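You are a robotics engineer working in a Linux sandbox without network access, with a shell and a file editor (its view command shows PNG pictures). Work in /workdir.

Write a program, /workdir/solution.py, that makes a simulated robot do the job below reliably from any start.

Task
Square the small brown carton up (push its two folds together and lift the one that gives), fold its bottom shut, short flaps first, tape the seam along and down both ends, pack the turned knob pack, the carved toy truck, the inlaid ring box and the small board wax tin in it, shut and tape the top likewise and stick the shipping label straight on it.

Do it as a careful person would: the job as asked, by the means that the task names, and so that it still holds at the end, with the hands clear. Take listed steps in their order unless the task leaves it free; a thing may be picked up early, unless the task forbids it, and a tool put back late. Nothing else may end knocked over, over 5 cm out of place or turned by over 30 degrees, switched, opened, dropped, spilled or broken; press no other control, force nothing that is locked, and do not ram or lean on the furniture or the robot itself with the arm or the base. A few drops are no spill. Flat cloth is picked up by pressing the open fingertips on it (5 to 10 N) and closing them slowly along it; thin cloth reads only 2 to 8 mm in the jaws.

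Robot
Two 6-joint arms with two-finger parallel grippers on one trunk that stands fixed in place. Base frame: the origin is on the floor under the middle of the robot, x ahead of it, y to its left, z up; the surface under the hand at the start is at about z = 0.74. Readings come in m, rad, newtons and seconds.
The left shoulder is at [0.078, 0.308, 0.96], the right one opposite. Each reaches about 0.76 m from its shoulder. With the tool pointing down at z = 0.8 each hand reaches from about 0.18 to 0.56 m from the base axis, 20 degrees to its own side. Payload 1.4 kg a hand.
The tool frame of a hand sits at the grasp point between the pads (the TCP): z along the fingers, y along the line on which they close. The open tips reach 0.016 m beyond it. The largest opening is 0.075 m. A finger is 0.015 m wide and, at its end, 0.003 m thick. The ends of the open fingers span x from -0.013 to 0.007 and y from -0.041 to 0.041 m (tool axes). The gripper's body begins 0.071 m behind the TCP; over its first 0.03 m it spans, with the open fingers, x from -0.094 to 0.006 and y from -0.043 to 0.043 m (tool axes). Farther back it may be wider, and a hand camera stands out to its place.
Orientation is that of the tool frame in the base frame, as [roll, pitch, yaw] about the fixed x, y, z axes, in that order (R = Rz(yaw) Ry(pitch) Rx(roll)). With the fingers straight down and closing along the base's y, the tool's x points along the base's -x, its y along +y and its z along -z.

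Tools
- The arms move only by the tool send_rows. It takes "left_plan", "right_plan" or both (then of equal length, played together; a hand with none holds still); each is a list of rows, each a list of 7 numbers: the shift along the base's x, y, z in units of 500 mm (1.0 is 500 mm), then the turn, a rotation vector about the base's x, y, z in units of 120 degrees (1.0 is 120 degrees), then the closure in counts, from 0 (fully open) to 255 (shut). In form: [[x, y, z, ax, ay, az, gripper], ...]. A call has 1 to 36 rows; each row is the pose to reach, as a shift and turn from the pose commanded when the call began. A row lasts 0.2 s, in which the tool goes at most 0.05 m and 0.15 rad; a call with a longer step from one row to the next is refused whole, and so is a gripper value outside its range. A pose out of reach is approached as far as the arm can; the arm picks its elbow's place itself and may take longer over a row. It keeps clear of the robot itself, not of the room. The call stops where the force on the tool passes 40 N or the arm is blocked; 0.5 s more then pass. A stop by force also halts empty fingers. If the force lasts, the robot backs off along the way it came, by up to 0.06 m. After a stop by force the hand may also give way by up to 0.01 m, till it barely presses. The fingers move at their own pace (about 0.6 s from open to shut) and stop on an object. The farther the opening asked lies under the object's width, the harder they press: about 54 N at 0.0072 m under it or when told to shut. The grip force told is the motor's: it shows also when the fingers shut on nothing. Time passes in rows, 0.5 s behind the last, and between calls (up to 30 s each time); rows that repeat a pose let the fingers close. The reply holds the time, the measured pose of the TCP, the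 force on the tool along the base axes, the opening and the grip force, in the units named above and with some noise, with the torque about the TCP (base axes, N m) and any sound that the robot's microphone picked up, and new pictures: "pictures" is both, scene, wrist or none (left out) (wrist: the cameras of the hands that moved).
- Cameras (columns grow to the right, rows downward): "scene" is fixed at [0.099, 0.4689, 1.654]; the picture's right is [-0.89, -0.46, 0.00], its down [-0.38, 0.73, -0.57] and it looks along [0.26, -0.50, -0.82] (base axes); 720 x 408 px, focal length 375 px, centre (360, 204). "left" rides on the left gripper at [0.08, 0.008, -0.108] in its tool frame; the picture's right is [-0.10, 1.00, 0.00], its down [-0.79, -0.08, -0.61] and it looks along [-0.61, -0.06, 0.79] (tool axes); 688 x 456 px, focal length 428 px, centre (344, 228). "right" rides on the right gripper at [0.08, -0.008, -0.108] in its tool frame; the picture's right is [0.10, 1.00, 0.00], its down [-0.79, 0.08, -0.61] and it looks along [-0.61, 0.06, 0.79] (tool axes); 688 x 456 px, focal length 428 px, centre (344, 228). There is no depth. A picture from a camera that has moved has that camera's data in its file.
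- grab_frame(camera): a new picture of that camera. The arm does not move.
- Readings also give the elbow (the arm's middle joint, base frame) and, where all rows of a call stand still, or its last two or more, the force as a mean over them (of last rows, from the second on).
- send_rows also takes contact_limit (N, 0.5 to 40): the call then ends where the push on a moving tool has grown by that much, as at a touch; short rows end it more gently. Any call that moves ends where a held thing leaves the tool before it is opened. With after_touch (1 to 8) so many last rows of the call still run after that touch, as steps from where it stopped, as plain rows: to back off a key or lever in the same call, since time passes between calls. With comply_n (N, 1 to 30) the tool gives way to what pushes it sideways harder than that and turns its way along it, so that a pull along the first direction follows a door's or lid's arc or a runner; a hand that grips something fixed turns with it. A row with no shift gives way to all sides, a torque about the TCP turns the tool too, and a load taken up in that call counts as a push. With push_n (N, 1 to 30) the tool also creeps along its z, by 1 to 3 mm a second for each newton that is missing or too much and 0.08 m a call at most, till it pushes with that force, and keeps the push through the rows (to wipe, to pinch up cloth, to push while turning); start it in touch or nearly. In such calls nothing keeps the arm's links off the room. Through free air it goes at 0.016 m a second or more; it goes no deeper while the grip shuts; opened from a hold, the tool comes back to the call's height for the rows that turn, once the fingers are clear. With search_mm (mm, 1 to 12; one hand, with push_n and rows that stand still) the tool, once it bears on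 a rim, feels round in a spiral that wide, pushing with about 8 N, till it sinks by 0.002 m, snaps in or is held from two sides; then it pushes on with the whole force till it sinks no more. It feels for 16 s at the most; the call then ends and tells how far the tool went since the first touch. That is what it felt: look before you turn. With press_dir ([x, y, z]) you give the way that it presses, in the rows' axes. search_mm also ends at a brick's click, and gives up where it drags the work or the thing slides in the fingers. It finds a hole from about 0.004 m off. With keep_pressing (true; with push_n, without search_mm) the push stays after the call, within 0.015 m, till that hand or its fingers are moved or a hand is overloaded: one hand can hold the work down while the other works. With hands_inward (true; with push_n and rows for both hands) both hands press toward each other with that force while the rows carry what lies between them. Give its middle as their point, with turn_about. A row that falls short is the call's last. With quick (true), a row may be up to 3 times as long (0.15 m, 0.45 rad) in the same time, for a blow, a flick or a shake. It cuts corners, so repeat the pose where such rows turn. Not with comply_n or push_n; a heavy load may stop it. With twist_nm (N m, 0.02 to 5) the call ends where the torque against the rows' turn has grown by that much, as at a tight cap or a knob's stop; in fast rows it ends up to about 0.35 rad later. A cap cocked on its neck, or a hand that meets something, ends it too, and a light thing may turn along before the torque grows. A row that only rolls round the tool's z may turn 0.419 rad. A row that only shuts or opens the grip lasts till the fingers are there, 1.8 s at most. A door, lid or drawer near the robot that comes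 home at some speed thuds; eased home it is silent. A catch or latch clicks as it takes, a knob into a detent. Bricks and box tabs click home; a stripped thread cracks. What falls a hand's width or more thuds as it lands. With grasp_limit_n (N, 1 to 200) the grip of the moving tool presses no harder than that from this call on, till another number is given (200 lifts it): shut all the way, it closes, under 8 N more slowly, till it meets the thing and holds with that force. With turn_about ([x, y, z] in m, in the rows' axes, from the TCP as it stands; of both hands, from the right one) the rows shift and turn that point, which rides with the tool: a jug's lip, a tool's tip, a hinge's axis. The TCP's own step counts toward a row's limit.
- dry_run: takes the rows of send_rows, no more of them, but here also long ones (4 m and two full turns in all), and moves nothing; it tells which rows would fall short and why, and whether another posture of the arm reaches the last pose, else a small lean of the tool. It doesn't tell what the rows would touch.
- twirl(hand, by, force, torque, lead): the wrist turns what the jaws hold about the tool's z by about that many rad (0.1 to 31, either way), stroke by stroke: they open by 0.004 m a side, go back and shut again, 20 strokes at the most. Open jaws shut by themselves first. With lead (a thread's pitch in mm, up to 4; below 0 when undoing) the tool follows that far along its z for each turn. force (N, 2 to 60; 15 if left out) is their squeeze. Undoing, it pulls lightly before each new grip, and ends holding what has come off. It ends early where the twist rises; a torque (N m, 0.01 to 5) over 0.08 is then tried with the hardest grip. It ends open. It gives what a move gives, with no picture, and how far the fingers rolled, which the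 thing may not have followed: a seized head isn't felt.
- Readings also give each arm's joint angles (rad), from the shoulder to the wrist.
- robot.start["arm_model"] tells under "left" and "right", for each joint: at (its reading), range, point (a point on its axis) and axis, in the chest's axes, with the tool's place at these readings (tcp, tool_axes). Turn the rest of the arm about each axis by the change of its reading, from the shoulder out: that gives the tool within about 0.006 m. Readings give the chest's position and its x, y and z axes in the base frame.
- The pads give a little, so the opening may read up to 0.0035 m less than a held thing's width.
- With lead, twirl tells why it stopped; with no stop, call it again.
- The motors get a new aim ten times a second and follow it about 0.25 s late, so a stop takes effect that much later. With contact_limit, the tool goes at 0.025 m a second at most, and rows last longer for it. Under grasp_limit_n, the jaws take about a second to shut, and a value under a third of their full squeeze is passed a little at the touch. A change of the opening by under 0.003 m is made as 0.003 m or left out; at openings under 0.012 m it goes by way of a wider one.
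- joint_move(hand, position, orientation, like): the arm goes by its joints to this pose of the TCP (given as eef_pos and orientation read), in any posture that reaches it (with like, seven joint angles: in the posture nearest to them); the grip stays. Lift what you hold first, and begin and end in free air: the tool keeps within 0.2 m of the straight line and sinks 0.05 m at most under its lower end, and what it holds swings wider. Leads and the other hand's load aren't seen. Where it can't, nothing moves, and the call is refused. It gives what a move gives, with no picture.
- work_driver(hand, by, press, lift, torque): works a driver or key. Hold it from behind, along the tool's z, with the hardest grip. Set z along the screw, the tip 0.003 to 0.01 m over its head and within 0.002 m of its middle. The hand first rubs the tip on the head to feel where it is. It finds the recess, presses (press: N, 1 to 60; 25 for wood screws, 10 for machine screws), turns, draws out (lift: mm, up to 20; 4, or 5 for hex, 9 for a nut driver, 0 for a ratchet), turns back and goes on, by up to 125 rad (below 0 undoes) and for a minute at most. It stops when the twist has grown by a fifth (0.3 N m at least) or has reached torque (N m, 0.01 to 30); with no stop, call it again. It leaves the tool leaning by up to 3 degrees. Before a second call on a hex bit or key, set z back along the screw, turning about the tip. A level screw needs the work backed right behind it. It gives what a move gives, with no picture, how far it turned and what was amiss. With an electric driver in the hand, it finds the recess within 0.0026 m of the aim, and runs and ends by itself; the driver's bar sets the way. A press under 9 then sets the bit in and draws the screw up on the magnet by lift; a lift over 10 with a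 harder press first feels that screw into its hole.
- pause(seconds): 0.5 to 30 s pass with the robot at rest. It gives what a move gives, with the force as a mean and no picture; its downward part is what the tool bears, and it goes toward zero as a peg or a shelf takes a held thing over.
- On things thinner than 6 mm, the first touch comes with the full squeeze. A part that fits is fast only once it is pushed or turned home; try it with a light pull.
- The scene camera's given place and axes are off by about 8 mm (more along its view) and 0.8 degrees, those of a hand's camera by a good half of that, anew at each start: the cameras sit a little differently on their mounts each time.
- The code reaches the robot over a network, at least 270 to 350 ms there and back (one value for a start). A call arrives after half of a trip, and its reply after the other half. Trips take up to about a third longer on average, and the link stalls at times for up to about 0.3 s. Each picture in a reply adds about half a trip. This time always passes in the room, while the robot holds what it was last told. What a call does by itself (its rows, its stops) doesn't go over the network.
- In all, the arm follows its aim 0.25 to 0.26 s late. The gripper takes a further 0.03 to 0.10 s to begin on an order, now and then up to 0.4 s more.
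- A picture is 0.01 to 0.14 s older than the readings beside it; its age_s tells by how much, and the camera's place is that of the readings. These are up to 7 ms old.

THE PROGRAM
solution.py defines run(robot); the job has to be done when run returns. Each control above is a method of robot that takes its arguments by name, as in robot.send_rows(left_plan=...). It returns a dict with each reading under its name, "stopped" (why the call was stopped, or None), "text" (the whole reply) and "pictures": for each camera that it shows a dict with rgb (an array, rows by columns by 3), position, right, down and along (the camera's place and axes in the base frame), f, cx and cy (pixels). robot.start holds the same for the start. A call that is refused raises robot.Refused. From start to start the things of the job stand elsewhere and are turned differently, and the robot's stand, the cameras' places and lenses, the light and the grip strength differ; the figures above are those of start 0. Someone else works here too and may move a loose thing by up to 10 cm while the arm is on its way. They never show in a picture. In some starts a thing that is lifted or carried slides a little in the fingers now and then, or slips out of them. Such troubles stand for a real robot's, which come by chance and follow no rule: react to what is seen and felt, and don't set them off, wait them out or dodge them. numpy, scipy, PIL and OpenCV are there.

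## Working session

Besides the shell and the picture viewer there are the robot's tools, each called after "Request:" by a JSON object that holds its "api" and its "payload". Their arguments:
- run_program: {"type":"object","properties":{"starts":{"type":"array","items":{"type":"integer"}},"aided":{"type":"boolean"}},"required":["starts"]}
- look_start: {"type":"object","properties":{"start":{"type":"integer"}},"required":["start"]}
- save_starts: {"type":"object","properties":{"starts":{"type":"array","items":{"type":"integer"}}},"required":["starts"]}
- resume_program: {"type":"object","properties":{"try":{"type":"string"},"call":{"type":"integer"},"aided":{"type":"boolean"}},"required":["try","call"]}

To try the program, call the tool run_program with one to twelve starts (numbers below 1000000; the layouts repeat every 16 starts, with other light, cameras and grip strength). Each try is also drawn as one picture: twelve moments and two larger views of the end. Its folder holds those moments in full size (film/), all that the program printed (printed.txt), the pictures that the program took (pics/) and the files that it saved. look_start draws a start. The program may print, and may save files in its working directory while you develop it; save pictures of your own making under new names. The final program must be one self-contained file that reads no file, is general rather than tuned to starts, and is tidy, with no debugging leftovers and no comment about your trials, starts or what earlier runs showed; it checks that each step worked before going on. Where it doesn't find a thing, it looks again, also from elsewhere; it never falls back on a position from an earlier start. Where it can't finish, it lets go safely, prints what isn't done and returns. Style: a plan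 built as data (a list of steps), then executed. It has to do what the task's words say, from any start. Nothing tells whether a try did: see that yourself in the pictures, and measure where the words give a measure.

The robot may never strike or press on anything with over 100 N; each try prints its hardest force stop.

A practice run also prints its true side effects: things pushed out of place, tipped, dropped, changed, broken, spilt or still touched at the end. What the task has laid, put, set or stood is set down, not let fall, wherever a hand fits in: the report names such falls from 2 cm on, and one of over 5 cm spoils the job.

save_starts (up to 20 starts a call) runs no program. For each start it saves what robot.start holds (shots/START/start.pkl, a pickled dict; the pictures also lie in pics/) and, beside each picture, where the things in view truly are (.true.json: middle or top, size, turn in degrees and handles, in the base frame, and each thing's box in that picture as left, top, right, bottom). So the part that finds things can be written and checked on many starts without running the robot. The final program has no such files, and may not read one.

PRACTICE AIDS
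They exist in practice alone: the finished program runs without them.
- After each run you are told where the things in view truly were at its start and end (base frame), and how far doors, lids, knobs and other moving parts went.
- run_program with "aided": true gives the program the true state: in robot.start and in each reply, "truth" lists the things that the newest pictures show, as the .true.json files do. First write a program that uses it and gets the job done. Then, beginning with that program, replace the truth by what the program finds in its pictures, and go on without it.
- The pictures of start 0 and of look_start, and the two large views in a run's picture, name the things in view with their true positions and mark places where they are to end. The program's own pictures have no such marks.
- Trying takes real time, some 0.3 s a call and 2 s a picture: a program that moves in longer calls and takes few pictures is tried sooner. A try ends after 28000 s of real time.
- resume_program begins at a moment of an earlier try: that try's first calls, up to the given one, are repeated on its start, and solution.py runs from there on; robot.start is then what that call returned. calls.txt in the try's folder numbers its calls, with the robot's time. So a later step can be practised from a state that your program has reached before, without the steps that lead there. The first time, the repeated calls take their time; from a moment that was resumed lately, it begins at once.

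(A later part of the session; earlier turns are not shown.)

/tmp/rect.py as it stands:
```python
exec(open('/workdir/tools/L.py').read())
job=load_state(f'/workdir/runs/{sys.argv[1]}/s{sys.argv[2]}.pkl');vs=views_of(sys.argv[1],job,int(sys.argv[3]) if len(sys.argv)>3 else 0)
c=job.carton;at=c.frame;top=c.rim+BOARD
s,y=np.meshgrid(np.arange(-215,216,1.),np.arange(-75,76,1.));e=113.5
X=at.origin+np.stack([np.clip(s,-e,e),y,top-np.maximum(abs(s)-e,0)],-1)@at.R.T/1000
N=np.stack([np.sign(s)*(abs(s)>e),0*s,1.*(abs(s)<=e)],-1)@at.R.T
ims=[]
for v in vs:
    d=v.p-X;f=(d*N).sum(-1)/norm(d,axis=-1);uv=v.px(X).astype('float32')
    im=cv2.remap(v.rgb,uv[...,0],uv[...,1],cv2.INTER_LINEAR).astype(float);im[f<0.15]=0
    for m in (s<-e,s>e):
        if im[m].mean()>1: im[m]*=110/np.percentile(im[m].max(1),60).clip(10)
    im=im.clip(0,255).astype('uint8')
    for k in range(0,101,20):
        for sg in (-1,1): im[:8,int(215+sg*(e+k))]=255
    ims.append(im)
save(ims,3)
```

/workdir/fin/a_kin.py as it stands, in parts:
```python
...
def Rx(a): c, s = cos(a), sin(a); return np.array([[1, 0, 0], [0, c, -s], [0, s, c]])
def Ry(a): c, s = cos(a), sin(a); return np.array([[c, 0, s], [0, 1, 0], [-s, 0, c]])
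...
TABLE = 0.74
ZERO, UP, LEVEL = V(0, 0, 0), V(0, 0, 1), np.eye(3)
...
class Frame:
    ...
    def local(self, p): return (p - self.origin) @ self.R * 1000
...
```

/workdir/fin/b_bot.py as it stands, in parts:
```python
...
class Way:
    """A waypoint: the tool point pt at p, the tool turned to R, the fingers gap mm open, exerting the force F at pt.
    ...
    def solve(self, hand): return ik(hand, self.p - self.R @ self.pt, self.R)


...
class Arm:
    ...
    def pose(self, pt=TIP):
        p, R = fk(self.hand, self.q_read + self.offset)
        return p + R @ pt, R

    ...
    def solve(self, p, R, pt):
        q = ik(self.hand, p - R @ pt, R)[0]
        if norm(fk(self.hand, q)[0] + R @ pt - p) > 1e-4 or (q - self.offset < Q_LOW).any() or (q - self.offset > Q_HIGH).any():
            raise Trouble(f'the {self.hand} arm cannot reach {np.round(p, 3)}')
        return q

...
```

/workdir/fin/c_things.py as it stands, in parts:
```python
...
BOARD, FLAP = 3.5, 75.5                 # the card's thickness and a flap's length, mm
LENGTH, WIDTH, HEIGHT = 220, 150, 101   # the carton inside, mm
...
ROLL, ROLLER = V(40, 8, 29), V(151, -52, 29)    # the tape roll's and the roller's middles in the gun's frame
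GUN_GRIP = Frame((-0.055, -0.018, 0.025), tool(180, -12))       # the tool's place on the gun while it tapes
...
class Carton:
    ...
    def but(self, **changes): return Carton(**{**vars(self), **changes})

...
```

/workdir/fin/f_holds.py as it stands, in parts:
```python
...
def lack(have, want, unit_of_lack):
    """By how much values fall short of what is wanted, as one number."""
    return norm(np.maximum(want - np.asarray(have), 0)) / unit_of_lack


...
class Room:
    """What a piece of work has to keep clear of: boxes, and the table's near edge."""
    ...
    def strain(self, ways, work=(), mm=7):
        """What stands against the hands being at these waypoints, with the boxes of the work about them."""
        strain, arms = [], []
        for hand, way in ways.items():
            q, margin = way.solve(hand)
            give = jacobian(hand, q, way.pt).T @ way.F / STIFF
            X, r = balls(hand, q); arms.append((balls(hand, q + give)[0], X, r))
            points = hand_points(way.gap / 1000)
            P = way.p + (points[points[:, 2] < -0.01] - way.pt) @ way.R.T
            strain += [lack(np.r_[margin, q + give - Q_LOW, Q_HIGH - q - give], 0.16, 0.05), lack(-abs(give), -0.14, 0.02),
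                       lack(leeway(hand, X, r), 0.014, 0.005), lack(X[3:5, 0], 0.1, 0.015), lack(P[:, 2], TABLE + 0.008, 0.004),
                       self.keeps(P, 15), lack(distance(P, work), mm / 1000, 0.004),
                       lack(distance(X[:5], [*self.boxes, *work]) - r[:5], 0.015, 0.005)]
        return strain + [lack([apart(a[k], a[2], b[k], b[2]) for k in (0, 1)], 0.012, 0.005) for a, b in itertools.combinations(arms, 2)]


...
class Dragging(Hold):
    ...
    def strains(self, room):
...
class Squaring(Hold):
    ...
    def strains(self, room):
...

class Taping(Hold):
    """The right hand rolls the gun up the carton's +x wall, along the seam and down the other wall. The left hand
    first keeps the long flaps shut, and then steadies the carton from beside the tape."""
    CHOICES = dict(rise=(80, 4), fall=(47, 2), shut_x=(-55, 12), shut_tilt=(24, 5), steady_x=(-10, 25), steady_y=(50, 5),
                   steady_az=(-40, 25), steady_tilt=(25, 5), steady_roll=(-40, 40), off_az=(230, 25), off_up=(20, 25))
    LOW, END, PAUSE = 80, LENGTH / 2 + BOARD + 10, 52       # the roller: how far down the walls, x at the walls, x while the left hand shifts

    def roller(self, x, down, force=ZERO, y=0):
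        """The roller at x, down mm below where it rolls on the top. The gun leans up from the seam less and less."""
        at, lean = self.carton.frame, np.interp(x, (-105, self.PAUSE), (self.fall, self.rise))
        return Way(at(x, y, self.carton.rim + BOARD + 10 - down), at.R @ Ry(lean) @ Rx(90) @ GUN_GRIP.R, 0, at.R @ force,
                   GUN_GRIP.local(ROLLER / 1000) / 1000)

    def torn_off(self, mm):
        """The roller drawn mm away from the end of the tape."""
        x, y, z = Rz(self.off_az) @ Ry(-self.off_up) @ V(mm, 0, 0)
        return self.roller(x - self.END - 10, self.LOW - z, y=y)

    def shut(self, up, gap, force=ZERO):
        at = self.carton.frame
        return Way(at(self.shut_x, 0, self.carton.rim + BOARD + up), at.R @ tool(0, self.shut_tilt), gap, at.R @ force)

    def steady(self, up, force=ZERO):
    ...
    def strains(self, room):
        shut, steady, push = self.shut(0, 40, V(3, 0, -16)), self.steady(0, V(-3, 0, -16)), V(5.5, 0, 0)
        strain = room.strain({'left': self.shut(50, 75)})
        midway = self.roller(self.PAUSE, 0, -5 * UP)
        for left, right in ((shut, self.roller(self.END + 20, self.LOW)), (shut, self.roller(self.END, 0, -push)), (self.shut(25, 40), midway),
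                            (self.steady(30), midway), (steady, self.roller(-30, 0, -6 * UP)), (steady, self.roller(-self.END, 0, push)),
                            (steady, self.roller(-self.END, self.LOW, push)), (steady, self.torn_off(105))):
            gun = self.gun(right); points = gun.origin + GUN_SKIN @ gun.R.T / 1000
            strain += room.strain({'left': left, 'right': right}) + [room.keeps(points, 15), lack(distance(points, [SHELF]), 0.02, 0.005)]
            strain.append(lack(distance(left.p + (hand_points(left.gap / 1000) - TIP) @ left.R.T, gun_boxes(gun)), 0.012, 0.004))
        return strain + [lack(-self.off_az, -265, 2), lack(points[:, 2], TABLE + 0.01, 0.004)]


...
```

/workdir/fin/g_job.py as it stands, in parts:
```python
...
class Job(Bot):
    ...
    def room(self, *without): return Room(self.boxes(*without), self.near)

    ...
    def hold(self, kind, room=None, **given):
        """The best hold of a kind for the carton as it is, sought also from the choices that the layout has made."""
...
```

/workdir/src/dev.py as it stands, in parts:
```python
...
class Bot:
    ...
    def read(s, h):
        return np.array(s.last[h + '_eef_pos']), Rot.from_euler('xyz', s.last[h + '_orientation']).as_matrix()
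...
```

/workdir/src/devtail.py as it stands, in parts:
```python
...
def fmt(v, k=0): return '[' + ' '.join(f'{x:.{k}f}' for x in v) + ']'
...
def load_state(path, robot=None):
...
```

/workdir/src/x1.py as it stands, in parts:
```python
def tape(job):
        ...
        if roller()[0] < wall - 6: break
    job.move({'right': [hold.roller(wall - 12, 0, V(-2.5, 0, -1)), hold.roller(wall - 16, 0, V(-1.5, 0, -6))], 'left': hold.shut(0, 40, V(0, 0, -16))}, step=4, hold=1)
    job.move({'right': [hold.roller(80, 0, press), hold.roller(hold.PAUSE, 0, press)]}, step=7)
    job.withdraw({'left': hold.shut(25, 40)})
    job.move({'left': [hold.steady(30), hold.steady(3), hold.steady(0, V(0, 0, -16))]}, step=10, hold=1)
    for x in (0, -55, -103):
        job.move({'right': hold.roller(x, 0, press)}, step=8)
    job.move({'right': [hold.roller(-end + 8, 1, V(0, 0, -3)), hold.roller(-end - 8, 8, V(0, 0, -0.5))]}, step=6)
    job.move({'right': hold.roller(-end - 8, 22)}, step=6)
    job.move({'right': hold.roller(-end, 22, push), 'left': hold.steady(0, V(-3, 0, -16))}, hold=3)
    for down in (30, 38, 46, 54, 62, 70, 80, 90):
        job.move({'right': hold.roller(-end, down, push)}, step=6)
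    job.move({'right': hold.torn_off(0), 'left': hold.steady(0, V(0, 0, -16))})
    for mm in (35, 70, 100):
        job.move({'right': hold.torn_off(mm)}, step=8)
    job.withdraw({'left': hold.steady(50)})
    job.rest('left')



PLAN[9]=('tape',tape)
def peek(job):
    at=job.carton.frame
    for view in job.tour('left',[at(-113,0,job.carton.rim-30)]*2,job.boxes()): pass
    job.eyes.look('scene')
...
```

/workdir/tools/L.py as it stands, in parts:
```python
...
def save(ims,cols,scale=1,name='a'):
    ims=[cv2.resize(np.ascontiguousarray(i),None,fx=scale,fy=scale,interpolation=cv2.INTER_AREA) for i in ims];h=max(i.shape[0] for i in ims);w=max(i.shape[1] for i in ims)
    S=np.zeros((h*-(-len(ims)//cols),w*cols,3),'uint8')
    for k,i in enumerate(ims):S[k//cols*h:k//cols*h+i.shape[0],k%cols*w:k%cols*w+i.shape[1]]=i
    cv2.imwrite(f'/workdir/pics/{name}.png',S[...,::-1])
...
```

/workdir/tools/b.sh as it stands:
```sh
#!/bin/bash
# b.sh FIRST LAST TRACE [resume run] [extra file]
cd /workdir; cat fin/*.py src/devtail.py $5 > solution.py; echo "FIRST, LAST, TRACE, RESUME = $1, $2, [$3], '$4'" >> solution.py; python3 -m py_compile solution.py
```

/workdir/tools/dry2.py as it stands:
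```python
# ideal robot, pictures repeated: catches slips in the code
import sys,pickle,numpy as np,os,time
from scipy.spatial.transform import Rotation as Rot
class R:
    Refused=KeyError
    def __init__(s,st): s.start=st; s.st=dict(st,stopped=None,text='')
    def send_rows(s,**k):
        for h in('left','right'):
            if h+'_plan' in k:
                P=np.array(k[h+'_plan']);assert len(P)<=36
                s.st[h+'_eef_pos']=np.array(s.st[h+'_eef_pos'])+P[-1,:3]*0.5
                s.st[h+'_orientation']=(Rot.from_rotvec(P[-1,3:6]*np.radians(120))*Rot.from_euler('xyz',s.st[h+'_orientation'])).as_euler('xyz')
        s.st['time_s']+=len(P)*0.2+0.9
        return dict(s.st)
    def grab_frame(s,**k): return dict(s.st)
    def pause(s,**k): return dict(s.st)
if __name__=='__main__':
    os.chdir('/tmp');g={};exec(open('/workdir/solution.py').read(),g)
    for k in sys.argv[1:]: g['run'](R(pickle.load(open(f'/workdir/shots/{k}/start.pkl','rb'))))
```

Request:
{"api": "resume_program", "payload": {"try": "079_start0", "call": 325, "aided": false}}

```text
start 0: the program ran to its end; ended at 718 s after 4 calls; force stops 0; side effects: gp carton back bottom is still touched; gp carton front bottom is still touched; picture: runs/082_start0/film.png
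truly, at the start (base frame, m): small brown carton middle [0.506, -0.221, 0.742], turned -89.0 degrees; turned knob pack middle [0.447, 0.208, 0.758], turned -175.0 degrees; small brown carton inside top [0.461, -0.222, 0.818], turned -89.0 degrees; carved toy truck middle [0.492, 0.017, 0.759], turned 97.0 degrees; inlaid ring box middle [0.363, -0.055, 0.759], turned -13.0 degrees; small board wax tin middle [0.323, 0.085, 0.755], turned -37.0 degrees; shipping label middle [0.594, 0.043, 0.815], turned -102.0 degrees; small brown carton left bottom flap middle [0.42, -0.188, 0.748], turned to 0.0 degrees (shut 90.0, open 0.0); small brown carton front bottom flap middle [0.417, -0.223, 0.742], turned to 0.0 degrees (shut 90.0, open 0.0); small brown carton left wall middle [0.505, -0.186, 0.748], turned to 2.0 degrees (shut 90.0, open 0.0); small brown carton back bottom flap middle [0.42, -0.373, 0.751], turned to 0.0 degrees (shut 90.0, open 0.0); small brown carton back wall middle [0.509, -0.371, 0.751], turned to 178.0 degrees (shut 90.0, open 0.0); small brown carton left top flap middle [0.59, -0.184, 0.748], turned to 0.0 degrees (shut 90.0, open 0.0); small brown carton front top flap middle [0.595, -0.219, 0.742], turned to 0.0 degrees (shut 90.0, open 0.0); small brown carton back top flap middle [0.598, -0.369, 0.751], turned to 0.0 degrees (shut 90.0, open 0.0); label feeder middle [0.619, 0.038, 0.777], turned -102.0 degrees
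truly, at the end (base frame, m): small brown carton middle [0.372, -0.138, 0.866], turned -38.0 degrees; turned knob pack middle [0.447, 0.208, 0.758], turned -175.0 degrees; small brown carton inside top [0.42, -0.078, 0.911], turned -38.0 degrees; carved toy truck middle [0.557, 0.187, 0.759], turned 96.0 degrees; inlaid ring box middle [0.336, 0.179, 0.759], turned -13.0 degrees; small board wax tin middle [0.323, 0.085, 0.755], turned -37.0 degrees; shipping label middle [0.594, 0.043, 0.815], turned -102.0 degrees; small brown carton left bottom flap middle [0.362, -0.032, 0.914], turned to 89.4 degrees (shut 90.0, open 0.0); small brown carton left wall middle [0.333, -0.008, 0.866], turned to 89.7 degrees (shut 90.0, open 0.0); small brown carton front bottom flap middle [0.396, -0.108, 0.92], turned to 85.5 degrees (shut 90.0, open 0.0); small brown carton back bottom flap middle [0.444, -0.048, 0.92], turned to 85.8 degrees (shut 90.0, open 0.0); small brown carton back wall middle [0.468, -0.018, 0.866], turned to 90.3 degrees (shut 90.0, open 0.0); small brown carton right bottom flap middle [0.478, -0.123, 0.913], turned to 90.0 degrees (shut 90.0, open 0.0); small brown carton left top flap middle [0.333, -0.008, 0.782], turned to 0.0 degrees (shut 90.0, open 0.0); small brown carton back top flap middle [0.468, -0.018, 0.778], turned to 0.7 degrees (shut 90.0, open 0.0); small brown carton right top flap middle [0.508, -0.147, 0.782], turned to -0.0 degrees (shut 90.0, open 0.0)
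truly, parts that move: small brown carton left bottom flap turns from 90 (shut) to 0 (open) degrees: 0 at the start, 0 to 90.4 on the way, 89.4 at the end; small brown carton front bottom flap turns from 90 (shut) to 0 (open) degrees: 0 at the start, 0 to 90.3 on the way, 85.5 at the end; small brown carton left wall turns from 90 (shut) to 0 (open) degrees: 2 at the start, 2 to 89.8 on the way, 89.7 at the end; small brown carton back bottom flap turns from 90 (shut) to 0 (open) degrees: 0 at the start, 0 to 90.3 on the way, 85.8 at the end; small brown carton back wall turns from 90 (shut) to 0 (open) degrees: 178 at the start, 90.2 to 178 on the way, 90.3 at the end; small brown carton left top flap turns from 90 (shut) to 0 (open) degrees: 0 at the start, 0 to 0 on the way, 0 at the end; small brown carton front top flap turns from 90 (shut) to 0 (open) degrees: 0 at the start, 0 to 1 on the way, 1 at the end; small brown carton back top flap turns from 90 (shut) to 0 (open) degrees: 0 at the start, 0 to 1.5 on the way, 0.7 at the end
  Taping 83 50 -63 28 -28 51 -44 29 -52 230 91 | 0.5
#327 l[-62 0 241] F[0 -0 -0] bb=48 bt=2 fb=48 lb=87 lW=90 rb=90 c[371 -134 866]-39/90
#328 l[-65 -0 178] F[-0 0 -14] g39 
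  #329 NOTE stopped in row 31 (right hand): the held thing left the tool; the commanded pose is now th []
FAILED 9 tape #329: the right hand was stopped on its way
```

```bash
cd /workdir; python3 - <<'E'
exec(open('/workdir/tools/L.py').read())
fs=sorted(glob.glob('/workdir/runs/082_start0/film/*.png'));print(fs[-4:])
save([cv2.imread(f)[...,::-1] for f in fs][-4:],2,1)
job=load_state('runs/082_start0/fail.pkl');a=job.right
print(a.pose(ZERO),a.gap,np.degrees(a.q))
job=load_state('runs/079_start0/s9.pkl');a=job.right
print(a.pose(ZERO),a.gap,np.degrees(a.q))
E
cat runs/082_start0/printed.txt | tail -3; tail -5 runs/082_start0/calls.txt
```

```text
['/workdir/runs/082_start0/film/08_718s.png', '/workdir/runs/082_start0/film/09_718s.png', '/workdir/runs/082_start0/film/10_718s.png', '/workdir/runs/082_start0/film/11_718s.png']
(array([ 0.56617047, -0.40291572,  1.18082314]), array([[-0.22003342, -0.0759306 ,  0.97253269],
       [ 0.45023417,  0.87652009,  0.17029892],
       [-0.86537535,  0.4753389 , -0.15867716]])) 0.0 [-23.10025433   9.38871775  85.5336646    5.92953114  57.43820252
  22.88878223]
(array([ 0.33785922, -0.60749661,  0.83106304]), array([[ 0.80228195,  0.57048162,  0.17576804],
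       [ 0.55798763, -0.82130564,  0.11877229],
       [ 0.21211669,  0.00278752, -0.97724037]])) 21.8 [-58.7788694   38.6400806   90.64662669  51.48949607  78.02476275
  86.26413567]
#328 l[-65 -0 178] F[-0 0 -14] g39 
  #329 NOTE stopped in row 31 (right hand): the held thing left the tool; the commanded pose is now th []
FAILED 9 tape #329: the right hand was stopped on its way
325 699.8 s send_rows
326 705.8 s send_rows
327 707.1 s send_rows
328 709.9 s send_rows
329 717.6 s send_rows
```

View /workdir/pics/a.png

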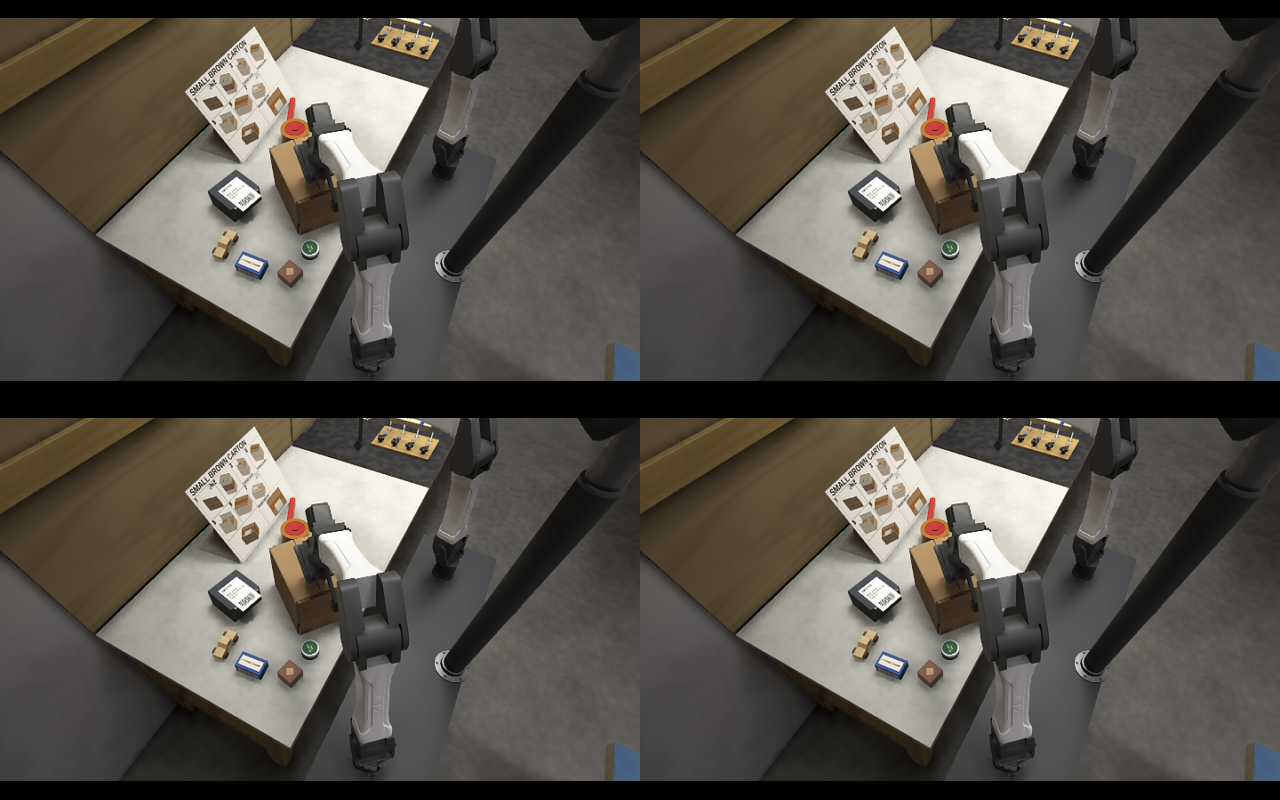

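Request:
{"api": "resume_program", "payload": {"try": "079_start0", "call": 325, "aided": true}}

```text
start 0: the program ran to its end; ended at 780 s after 38 calls; force stops 0; side effects: gp gun is still touched; picture: runs/083_start0/film.png
truly, at the start (base frame, m): small brown carton middle [0.506, -0.221, 0.742], turned -89.0 degrees; turned knob pack middle [0.447, 0.208, 0.758], turned -175.0 degrees; small brown carton inside top [0.461, -0.222, 0.818], turned -89.0 degrees; carved toy truck middle [0.492, 0.017, 0.759], turned 97.0 degrees; inlaid ring box middle [0.363, -0.055, 0.759], turned -13.0 degrees; small board wax tin middle [0.323, 0.085, 0.755], turned -37.0 degrees; shipping label middle [0.594, 0.043, 0.815], turned -102.0 degrees; small brown carton left bottom flap middle [0.42, -0.188, 0.748], turned to 0.0 degrees (shut 90.0, open 0.0); small brown carton front bottom flap middle [0.417, -0.223, 0.742], turned to 0.0 degrees (shut 90.0, open 0.0); small brown carton left wall middle [0.505, -0.186, 0.748], turned to 2.0 degrees (shut 90.0, open 0.0); small brown carton back bottom flap middle [0.42, -0.373, 0.751], turned to 0.0 degrees (shut 90.0, open 0.0); small brown carton back wall middle [0.509, -0.371, 0.751], turned to 178.0 degrees (shut 90.0, open 0.0); small brown carton left top flap middle [0.59, -0.184, 0.748], turned to 0.0 degrees (shut 90.0, open 0.0); small brown carton front top flap middle [0.595, -0.219, 0.742], turned to 0.0 degrees (shut 90.0, open 0.0); small brown carton back top flap middle [0.598, -0.369, 0.751], turned to 0.0 degrees (shut 90.0, open 0.0); label feeder middle [0.619, 0.038, 0.777], turned -102.0 degrees
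truly, at the end (base frame, m): small brown carton middle [0.371, -0.133, 0.866], turned -38.0 degrees; turned knob pack middle [0.447, 0.208, 0.758], turned -175.0 degrees; small brown carton inside top [0.418, -0.072, 0.911], turned -38.0 degrees; carved toy truck middle [0.557, 0.187, 0.759], turned 96.0 degrees; inlaid ring box middle [0.336, 0.179, 0.759], turned -13.0 degrees; small board wax tin middle [0.323, 0.085, 0.755], turned -37.0 degrees; shipping label middle [0.594, 0.043, 0.815], turned -102.0 degrees; red tape gun middle [0.267, 0.044, 1.082], turned -41.0 degrees; small brown carton left wall middle [0.329, -0.004, 0.866], turned to 89.8 degrees (shut 90.0, open 0.0); small brown carton left bottom flap middle [0.36, -0.027, 0.913], turned to 90.3 degrees (shut 90.0, open 0.0); small brown carton left top flap middle [0.329, -0.004, 0.782], turned to 0.0 degrees (shut 90.0, open 0.0); small brown carton back bottom flap middle [0.442, -0.041, 0.917], turned to 90.3 degrees (shut 90.0, open 0.0); small brown carton front bottom flap middle [0.394, -0.102, 0.917], turned to 90.3 degrees (shut 90.0, open 0.0); small brown carton back wall middle [0.465, -0.011, 0.866], turned to 90.2 degrees (shut 90.0, open 0.0); small brown carton back top flap middle [0.465, -0.012, 0.778], turned to 0.6 degrees (shut 90.0, open 0.0); small brown carton front top flap middle [0.371, -0.132, 0.778], turned to 1.2 degrees (shut 90.0, open 0.0)
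truly, parts that move: small brown carton left bottom flap turns from 90 (shut) to 0 (open) degrees: 0 at the start, 0 to 90.9 on the way, 90.3 at the end; small brown carton front bottom flap turns from 90 (shut) to 0 (open) degrees: 0 at the start, 0 to 90.4 on the way, 90.3 at the end; small brown carton left wall turns from 90 (shut) to 0 (open) degrees: 2 at the start, 2 to 89.8 on the way, 89.8 at the end; small brown carton back bottom flap turns from 90 (shut) to 0 (open) degrees: 0 at the start, 0 to 90.4 on the way, 90.3 at the end; small brown carton back wall turns from 90 (shut) to 0 (open) degrees: 178 at the start, 90.2 to 178 on the way, 90.2 at the end; small brown carton left top flap turns from 90 (shut) to 0 (open) degrees: 0 at the start, 0 to 0 on the way, 0 at the end; small brown carton front top flap turns from 90 (shut) to 0 (open) degrees: 0 at the start, 0 to 1.2 on the way, 1.2 at the end; small brown carton back top flap turns from 90 (shut) to 0 (open) degrees: 0 at the start, 0 to 1.5 on the way, 0.6 at the end
  Taping 83 50 -63 28 -28 51 -44 29 -52 230 91 | 0.5
#327 l[-67 -0 178] F[1 -0 -14] g39 bb=90 bt=2 fb=90 lb=91 lW=90 rb=91 c[370 -134 866]-39/90
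#330 r[157 18 375] F[0 1 0] g22 
#331 r[157 18 373] F[1 2 1] g22 
#332 r[117 -2 172] F[-5 1 -1] g22 l[-66 0 178] F[3 -0 -16] g39  heard: rip
#333 r[117 -1 172] F[-5 1 -0] g22 
#334 r[109 5 183] F[-3 -0 -1] g22  heard: rip
#335 r[67 -4 186] F[0 0 -7] g22 l[-67 0 177] F[0 0 -16] g39 bb=90 bt=2 fb=90 lb=91 lW=90 rb=91 c[370 -135 866]-39/90 heard: rip
#336 r[53 -3 186] F[-0 0 -6] g22 
#337 l[-62 -1 204] F[0 0 0] g39 
#338 l[-32 52 176] F[-0 -0 -15] bb=90 fb=90 lb=91 lW=90 rb=91 c[370 -135 866]-39/90
#339 r[5 -5 185] F[-0 -0 -5] g22  heard: rip
#340 r[-53 -8 185] F[0 1 -6] g22  heard: rip
#341 r[-97 -8 185] F[0 1 -7] g22  heard: rip
#342 r[-136 -2 179] F[1 1 -1] g22 
#343 r[-136 -1 170] F[1 2 -1] g22 
#344 r[-73 -21 187] F[1 -1 -0] g22 l[-34 51 176] F[-3 0 -15]  heard: rip, snap
#345 r[-64 -24 186] F[-0 -1 -1] g22 
#346 r[-62 -22 186] F[-0 -1 -3] g22 
#347 r[-59 -21 185] F[0 -0 -4] g22 
#348 r[-56 -20 185] F[-0 -1 -5] g22 
#349 r[-52 -18 184] F[0 -0 -6] g22 
#350 r[-49 -16 183] F[-0 -0 -7] g22 
#351 r[-46 -14 183] F[-0 -1 -9] g22 
#352 r[-43 -11 182] F[-0 -0 -10] g22  heard: rip
#353 r[-99 16 182] F[-1 2 -11] g22 l[-32 52 177] F[0 0 -16]  heard: rip
#354 r[-129 -1 155] F[1 2 -1] g22 
#355 r[-132 0 181] F[0 1 -0] g22 
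  #356 NOTE None ['right hand out of reach, approached as far as the arm can: row 4 (row 4: the arm would meet the other arm; short by 0.00']
#356 r[-127 -7 195] F[1 0 -4] g22 
#357 l[-29 52 226] F[0 0 0] bb=90 fb=90 lb=90 lW=90 rb=91 c[371 -133 866]-38/90
9 tape #358 t771 cpu2 bb=90 fb=90 lb=90 lW=90 rb=91 c[371 -133 866]-38/90
10 peek #363 t0 cpu0
```

```bash
cd /workdir; python3 /tmp/rect.py 083_start0 11 418; python3 - <<'E'
exec(open('/workdir/tools/L.py').read())
a=cv2.imread('pics/a.png')[...,::-1]
fs=sorted(glob.glob('/workdir/runs/083_start0/pics/*.png'))
b=np.hstack([cv2.imread(f)[:400,:640,::-1] for f in fs[-3:-1]])
save([a,b],1)
E
```

```text
Traceback (most recent call last):
  File "/tmp/rect.py", line 17, in <module>
    save(ims,3)
    ~~~~^^^^^^^
  File "<string>", line 5, in save
ValueError: max() iterable argument is empty
```

View /workdir/pics/a.png

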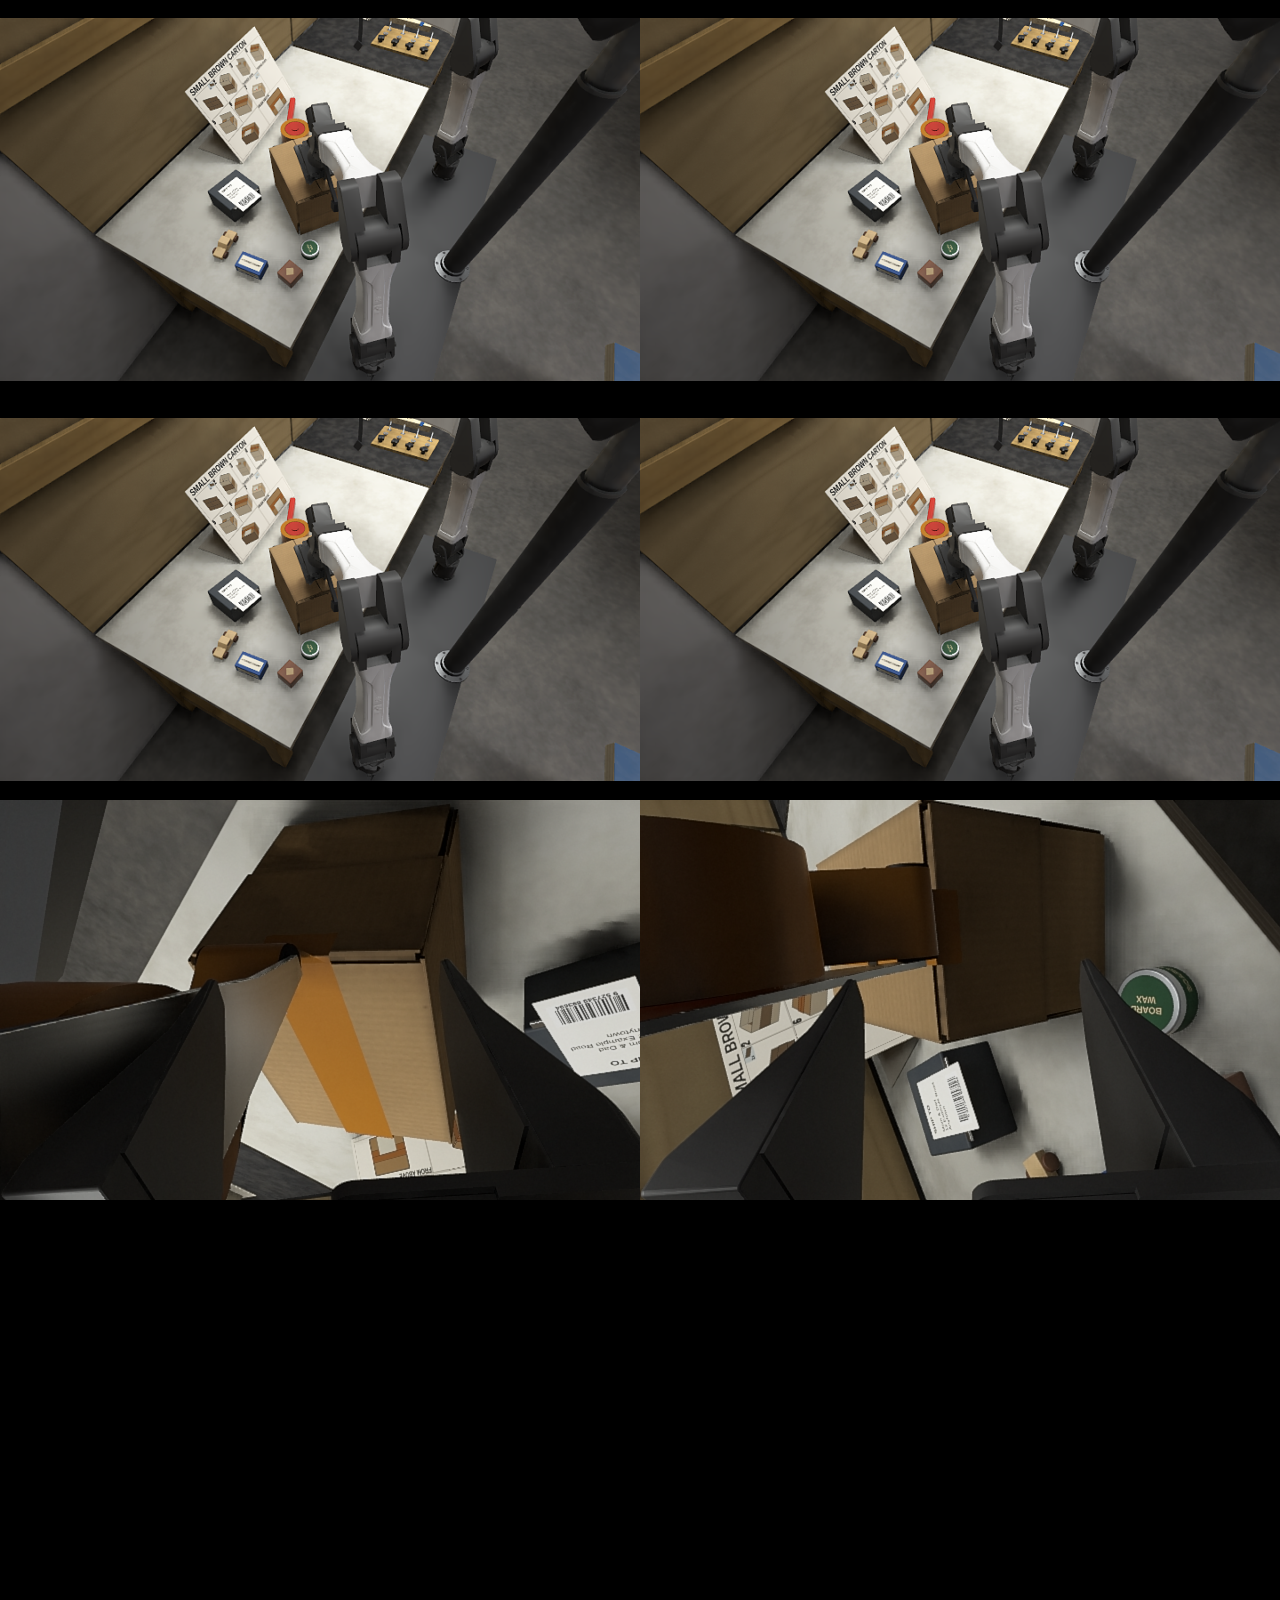

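```bash
cd /workdir; sed -i 's/hold.roller(-end - 8, 22)/hold.roller(-end - 8, 32)/; s/hold.roller(-end, 22, push)/hold.roller(-end, 32, push)/; s/for down in (30, 38, 46, 54, 62, 70, 80, 90)/for down in (38, 44, 50, 56, 62, 70, 80, 90)/; s/for mm in (35, 70, 100)/for mm in (35, 70)/' src/x1.py; sed -i "s/^def peek(job):/def peek(job):\n    job.rest('right')/" src/x1.py; tools/b.sh 9 10 "9" 079_start0 src/x1.py
```

```text
(no output)
```

Request:
{"api": "resume_program", "payload": {"try": "079_start0", "call": 325, "aided": true}}

```text
start 0: the program ran to its end; ended at 786 s after 38 calls; force stops 0; side effects: gp gun is still touched; picture: runs/084_start0/film.png
truly, at the start (base frame, m): small brown carton middle [0.506, -0.221, 0.742], turned -89.0 degrees; turned knob pack middle [0.447, 0.208, 0.758], turned -175.0 degrees; small brown carton inside top [0.461, -0.222, 0.818], turned -89.0 degrees; carved toy truck middle [0.492, 0.017, 0.759], turned 97.0 degrees; inlaid ring box middle [0.363, -0.055, 0.759], turned -13.0 degrees; small board wax tin middle [0.323, 0.085, 0.755], turned -37.0 degrees; shipping label middle [0.594, 0.043, 0.815], turned -102.0 degrees; small brown carton left bottom flap middle [0.42, -0.188, 0.748], turned to 0.0 degrees (shut 90.0, open 0.0); small brown carton front bottom flap middle [0.417, -0.223, 0.742], turned to 0.0 degrees (shut 90.0, open 0.0); small brown carton left wall middle [0.505, -0.186, 0.748], turned to 2.0 degrees (shut 90.0, open 0.0); small brown carton back bottom flap middle [0.42, -0.373, 0.751], turned to 0.0 degrees (shut 90.0, open 0.0); small brown carton back wall middle [0.509, -0.371, 0.751], turned to 178.0 degrees (shut 90.0, open 0.0); small brown carton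 left top flap middle [0.59, -0.184, 0.748], turned to 0.0 degrees (shut 90.0, open 0.0); small brown carton front top flap middle [0.595, -0.219, 0.742], turned to 0.0 degrees (shut 90.0, open 0.0); small brown carton back top flap middle [0.598, -0.369, 0.751], turned to 0.0 degrees (shut 90.0, open 0.0); label feeder middle [0.619, 0.038, 0.777], turned -102.0 degrees
truly, at the end (base frame, m): small brown carton middle [0.37, -0.134, 0.866], turned -38.0 degrees; turned knob pack middle [0.447, 0.208, 0.758], turned -175.0 degrees; small brown carton inside top [0.417, -0.073, 0.911], turned -38.0 degrees; carved toy truck middle [0.557, 0.187, 0.759], turned 96.0 degrees; inlaid ring box middle [0.336, 0.179, 0.759], turned -13.0 degrees; small board wax tin middle [0.323, 0.085, 0.755], turned -37.0 degrees; shipping label middle [0.594, 0.043, 0.815], turned -102.0 degrees; red tape gun middle [0.201, -0.434, 0.969], turned 149.0 degrees; small brown carton left bottom flap middle [0.359, -0.028, 0.913], turned to 90.1 degrees (shut 90.0, open 0.0); small brown carton left wall middle [0.329, -0.004, 0.866], turned to 89.8 degrees (shut 90.0, open 0.0); small brown carton back bottom flap middle [0.441, -0.043, 0.917], turned to 90.3 degrees (shut 90.0, open 0.0); small brown carton front bottom flap middle [0.394, -0.103, 0.917], turned to 90.2 degrees (shut 90.0, open 0.0); small brown carton back wall middle [0.465, -0.012, 0.866], turned to 90.2 degrees (shut 90.0, open 0.0); small brown carton left top flap middle [0.329, -0.004, 0.782], turned to 0.0 degrees (shut 90.0, open 0.0); small brown carton back top flap middle [0.465, -0.013, 0.778], turned to 0.2 degrees (shut 90.0, open 0.0); label feeder middle [0.619, 0.038, 0.777], turned -102.0 degrees
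truly, parts that move: small brown carton left bottom flap turns from 90 (shut) to 0 (open) degrees: 0 at the start, 0 to 90.7 on the way, 90.1 at the end; small brown carton front bottom flap turns from 90 (shut) to 0 (open) degrees: 0 at the start, 0 to 90.4 on the way, 90.2 at the end; small brown carton left wall turns from 90 (shut) to 0 (open) degrees: 2 at the start, 2 to 89.8 on the way, 89.8 at the end; small brown carton back bottom flap turns from 90 (shut) to 0 (open) degrees: 0 at the start, 0 to 90.4 on the way, 90.3 at the end; small brown carton back wall turns from 90 (shut) to 0 (open) degrees: 178 at the start, 90.2 to 178 on the way, 90.2 at the end; small brown carton left top flap turns from 90 (shut) to 0 (open) degrees: 0 at the start, 0 to 0 on the way, 0 at the end; small brown carton front top flap turns from 90 (shut) to 0 (open) degrees: 0 at the start, 0 to 1.2 on the way, 1.2 at the end; small brown carton back top flap turns from 90 (shut) to 0 (open) degrees: 0 at the start, 0 to 1.5 on the way, 0.2 at the end
  Taping 83 50 -63 28 -28 51 -44 29 -52 230 91 | 0.5
#327 l[-67 -1 178] F[1 -0 -14] g39 bb=90 bt=2 fb=90 lb=91 lW=90 rb=91 c[370 -135 866]-39/90
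#330 r[157 18 377] F[1 2 0] g22 
#331 r[159 19 375] F[0 1 0] g22 
#332 r[117 2 175] F[-5 1 -1] g22 l[-66 1 178] F[3 -0 -16] g39  heard: rip
#333 r[115 4 178] F[-5 -0 -1] g22  heard: rip
#334 r[77 8 188] F[-1 -1 -2] g22  heard: rip
#335 r[60 -5 186] F[1 0 -7] g22 l[-67 -0 177] F[0 0 -16] g39  heard: rip
#336 r[52 -4 186] F[-0 1 -6] g22 
#337 l[-63 0 202] F[-1 0 1] g40 
#338 l[-32 52 176] F[0 -0 -15] bb=90 fb=90 lb=90 lW=90 rb=91 c[369 -136 866]-39/90
#339 r[4 -5 185] F[-0 0 -6] g22  heard: rip, rip
#340 r[-52 -7 185] F[-0 0 -6] g22  heard: rip
#341 r[-96 -8 185] F[-0 1 -6] g22  heard: rip
#342 r[-134 -4 179] F[1 1 -0] g22 
#343 r[-136 -2 160] F[1 2 -1] g22 
#344 r[-116 -3 163] F[5 0 0] g22 l[-34 51 176] F[-3 0 -15] bb=90 fb=90 lb=90 lW=90 rb=91 c[370 -136 866]-39/90 heard: rip
#345 r[-116 -0 159] F[5 -1 0] g22 
#346 r[-116 -1 152] F[5 -1 0] g22  heard: rip
#347 r[-116 -0 147] F[5 -0 -0] g22 
#348 r[-116 2 147] F[5 -0 -1] g22  heard: snap
#349 r[-116 3 139] F[5 -1 -1] g22 
#350 r[-117 4 132] F[5 -1 -1] g22 
#351 r[-117 5 122] F[5 -1 -1] g22 
#352 r[-116 5 112] F[4 -1 -1] g22 
#353 r[-139 3 114] F[1 0 -0] g22 l[-32 52 176] F[-0 0 -16] 
#354 r[-135 -1 145] F[1 1 -0] g22 
#355 r[-134 1 181] F[0 0 0] g22 
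#356 l[-28 53 226] F[0 -0 -0] bb=90 fb=90 lb=90 lW=90 rb=91 c[370 -134 866]-38/90
9 tape #357 t769 cpu2 bb=90 fb=90 lb=90 lW=90 rb=91 c[370 -134 866]-38/90
10 peek #363 t0 cpu1
```

```bash
cd /workdir; ls runs/084_start0/pics/*.png; python3 /tmp/rect.py 084_start0 11
```

```text
runs/084_start0/pics/414_left.png
runs/084_start0/pics/416_left.png
runs/084_start0/pics/417_scene.png
```

View /workdir/pics/a.png

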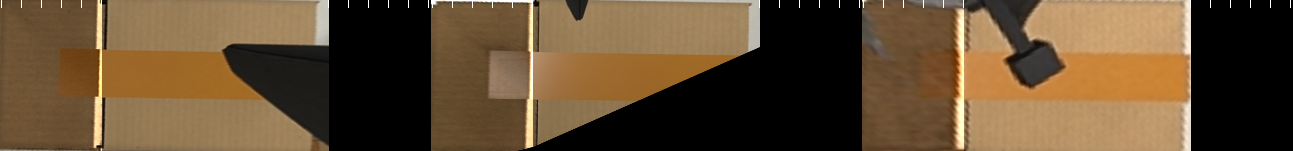

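```bash
cd /workdir; python3 - <<'E'
s=open('fin/f_holds.py').read()
a=s.index("class Taping(Hold):");b=s.index("    def shut(self, up, gap")
s=s[:a]+'''class Taping(Hold):
    """The right hand rolls the gun up the carton's +x wall, along the seam and down the other wall, and tips it to cut.
    The left hand first keeps the long flaps shut, and then steadies the carton from beside the tape."""
    CHOICES = dict(rise=(80, 4), fall=(40, 1), shut_x=(-55, 12), shut_tilt=(24, 5), steady_x=(-10, 25), steady_y=(50, 5),
                   steady_az=(-40, 25), steady_tilt=(25, 5), steady_roll=(-40, 40))
    LOW, END, PAUSE = 74, LENGTH / 2 + BOARD + 10, 52       # the roller: how far down the walls, x at the walls, x while the left hand shifts
    CUT = 20                                                # by how much the gun is tipped to bring its blade to the wall

    def roller(self, x, down, force=ZERO, tipped=0):
        """The roller at x, down mm below where it rolls on the top. The gun leans up from the seam less and less."""
        at, lean = self.carton.frame, np.interp(x, (-115, self.PAUSE), (self.fall, self.rise)) + tipped
        return Way(at(x, 0, self.carton.rim + BOARD + 10 - down), at.R @ Ry(lean) @ Rx(90) @ GUN_GRIP.R, 0, at.R @ force,
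                   GUN_GRIP.local(ROLLER / 1000) / 1000)

'''+s[b:]
s=s.replace("(steady, self.roller(-self.END, self.LOW, push)), (steady, self.torn_off(105))):","(steady, self.roller(-self.END, self.LOW, push)), (steady, self.roller(-self.END - 12, 30)),\n                            (steady, self.roller(-self.END - 22, self.LOW, ZERO, self.CUT))):")
s=s.replace("return strain + [lack(-self.off_az, -265, 2), lack(points[:, 2], TABLE + 0.01, 0.004)]","return strain")
open('fin/f_holds.py','w').write(s)
E
cat >> tools/lays.py <<'E'
def each(h,room):
    S=Room.strain;K=['lim','give','self','behind','table','fixed','work','arm'];n=[0]
    def st(self,ways,work=(),mm=7):
        r=S(self,ways,work,mm);names=[h_[0]+':'+k for h_ in ways for k in K]+['apart']
        print(n[0],' '.join(f'{a}={v:.1f}' for a,v in zip(names,r) if v>0.3), *[fmt(np.degrees(w.solve(h_)[0])) for h_,w in ways.items()]);n[0]+=1
        return r
    Room.strain=st;h.strains(room);Room.strain=S
E
cat > /tmp/t3.py <<'E'
exec(open('/workdir/tools/lays.py').read())
job=load_state('/workdir/runs/079_start0/s9.pkl')
h=job.hold(Taping);each(h,job.room('carton'))
h=job.hold(Taping,carton=job.carton.but(lower=[90]*4));each(h,job.room('carton'))
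E
python3 /tmp/t3.py; cat /tmp/t1.py
```

```text
  Taping 83 44.17 -63 28 -25 52 -43 29 -45 | 1.9
0  [48 22 79 51 95 9]
1  [48 23 90 40 95 9] [4 11 106 -9 44 -20]
2  [48 23 90 40 95 9] [6 6 94 6 46 -19]
3  [48 22 85 45 95 9] [15 -5 106 3 55 -16]
4  [32 40 57 63 69 1] [15 -5 106 3 55 -16]
5  [32 39 65 56 69 1] [47 -20 122 -2 90 -26]
6 r:behind=1.2 [32 39 65 56 69 1] [84 -8 125 -16 130 -39]
7 r:behind=1.2 [32 39 65 56 69 1] [84 -2 137 -34 130 -39]
8 r:behind=1.9 [32 39 65 56 69 1] [86 -5 129 -23 132 -39]
9  [32 39 65 56 69 1] [72 -13 135 -19 115 -21]
  Taping 83 44.11 -62 28 -14 51 -50 27 -46 | 2.0
0  [48 24 93 35 95 9]
1  [48 27 100 25 95 9] [4 16 116 -25 44 -19]
2  [48 27 100 25 95 9] [6 8 109 -10 46 -19]
3  [48 26 97 30 95 9] [14 -3 121 -13 54 -15]
4  [32 47 60 57 68 -6] [14 -3 121 -13 54 -15]
5  [32 48 65 51 68 -6] [47 -17 137 -19 90 -26]
6 r:behind=1.2 [32 48 65 51 68 -6] [84 -2 137 -34 130 -39]
7 r:behind=1.2 [32 48 65 51 68 -6] [84 11 144 -55 130 -39]
8 r:behind=2.0 [32 48 65 51 68 -6] [86 4 139 -42 132 -39]
9  [32 48 65 51 68 -6] [72 -4 146 -39 115 -21]
# offline: arrangement + clearing + drag on the true layouts with an ideal robot
exec(open('/workdir/tools/lays.py').read())
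import dry2,pickle
NAMES={'knob pack':'turned knob pack','toy truck':'carved toy truck','ring box':'inlaid ring box','wax tin':'small board wax tin'}
def ideal(k):
    job=Dev(dry2.R(pickle.load(open(f'/workdir/shots/{k}/start.pkl','rb'))));T=things(k)
    job.spots={**lay(k),**{n:V(*T[m]['centre'][:2],T[m]['yaw']) for n,m in NAMES.items()}}
    job.spots['gun']=job.gun_home=V(*GUNS.get(k,(max(.45,XE[k]+.2),-.58,0)));job.near=XE[k];job.sides=(-.76,SIDES[k]);job.carton=Carton(FLAT[k]);job.rest()
    job.see_carton=lambda *a:None;job.eyes.look=lambda c:None
    g=globals();g['locate']=lambda name,*a:(job.spots[name],);g['holding']=lambda *a:True
    return job
GUNS={3:(.354,-.567,-21),4:(.605,-.655,-15),9:(.48,-.505,4),10:(.459,-.375,2),12:(.429,-.498,14)}
if __name__=='__main__':
  for k in map(int,sys.argv[1].split(',')):
    print('==',k);job=ideal(k);t=time.time()
    try:
        f=f'/tmp/lay{k}.pkl'
        if os.path.exists(f): job.layout=_dec(pickle.load(open(f,'rb')))
        else: arrange(job);pickle.dump(_enc(job.layout),open(f,'wb'))
        make_room(job);drag(job);job.carton=Carton(job.layout.flat);globals()["pin_lower_layer"]=lambda *a:True;square(job);job.left.gap=2;T0=Arm.take;Arm.take=lambda s,r:(T0(s,r),setattr(s,"gap",2.6))[0];stand_up(job);Arm.take=T0
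    except Trouble as e: print('TROUBLE',e)
    print('  cpu',round(time.time()-t),'t',round(job.reply['time_s']))
```

```bash
cd /workdir; cat src/e24.py | cut -c1-220; grep -l "label" src/e*.py; python3 - <<'E'
import pickle
s=pickle.load(open('/workdir/shots/0/start.pkl','rb'));print(s.keys())
E
```

```text
def make(robot): return Dev(robot, 9, ('048_start9', 219))
def main(b):
    stand_frame(b); W, F = b.W, b.F; b.mute = ('carton left bottom flap', 'carton right bottom flap', 'carton left wall', 'carton right wall', 'carton back bottom flap', 'carton front bottom flap')
    yaw0 = b.T['carton']['yaw']; c0 = W(0, -48, 0)
    def at(h, c, yaw, z, rho, out=0, f=0, back=0, **k):
        C = Rz(rad(yaw)); R = C @ Rx(rad(rho)) @ Rz(rad(0 if h == 'left' else 180)) @ tool(0, 45, -90 * SIDE[h])
        pt = V(-0.002, 0.0375, 0.016); pt[1] *= -np.sign(R[:, 1] @ C[:, 0] * SIDE[h])
        return Way(V(*c[:2], 0.74 + z / 1000) - C[:, 0] * SIDE[h] * (0.1135 + out / 1000) - R[:, 2] * back / 1000, R, 0, F=C[:, 0] * SIDE[h] * f, pt=pt, **k)
    both = lambda *a, **k: {h: at(h, *a, **k) for h in HANDS}
    b.move(**both(c0, yaw0, 190, 30, 70, joints=True), hold=1)
    b.move(**both(c0, yaw0, 120, 50, 70), hold=1)
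    b.move(**both(c0, yaw0, 120, 50, 15), hold=1)
    b.move(**both(c0, yaw0, 120, 50, 0, 2), step=0.01, hold=1)
    b.move(**both(c0, yaw0, 120, 50, 0, 7), step=0.01, hold=2); b.pic()
    c1 = V(0.41, -0.12)
    for t in (15, 30, 45, 60, 75, 90):
        k = t / 90; z = 126 * math.sin(rad(t)) + 120 * math.cos(rad(t)) + 12 * math.sin(rad(2 * t))
        b.move(**both(c0[:2] + (c1 - c0[:2]) * k, yaw0 + (-90 - yaw0) * k, z, 50 - t * 0.72, 0, 7), step=0.012, turn=0.08)
    b.pic()
    b.move(**both(c1, -90, 125, -15, 0, 0), hold=1)
    b.move(**both(c1, -90, 130, -15, 15, 0), hold=1)
    b.move(**both(c1, -90, 220, 10, 50, 0), hold=1)
dict_keys(['stopped', 'text', 'time_s', 'left_eef_pos', 'left_orientation', 'left_wrist_force', 'left_wrist_torque', 'left_finger_gap', 'left_grip_force', 'left_joint angles', 'left_elbow', 'right_eef_pos', 'right_orientation', 'right_wrist_force', 'right_wrist_torque', 'right_finger_gap', 'right_grip_force', 'right_joint angles', 'right_elbow', 'chest position', 'chest axes', 'pictures', 'arm_model'])
```

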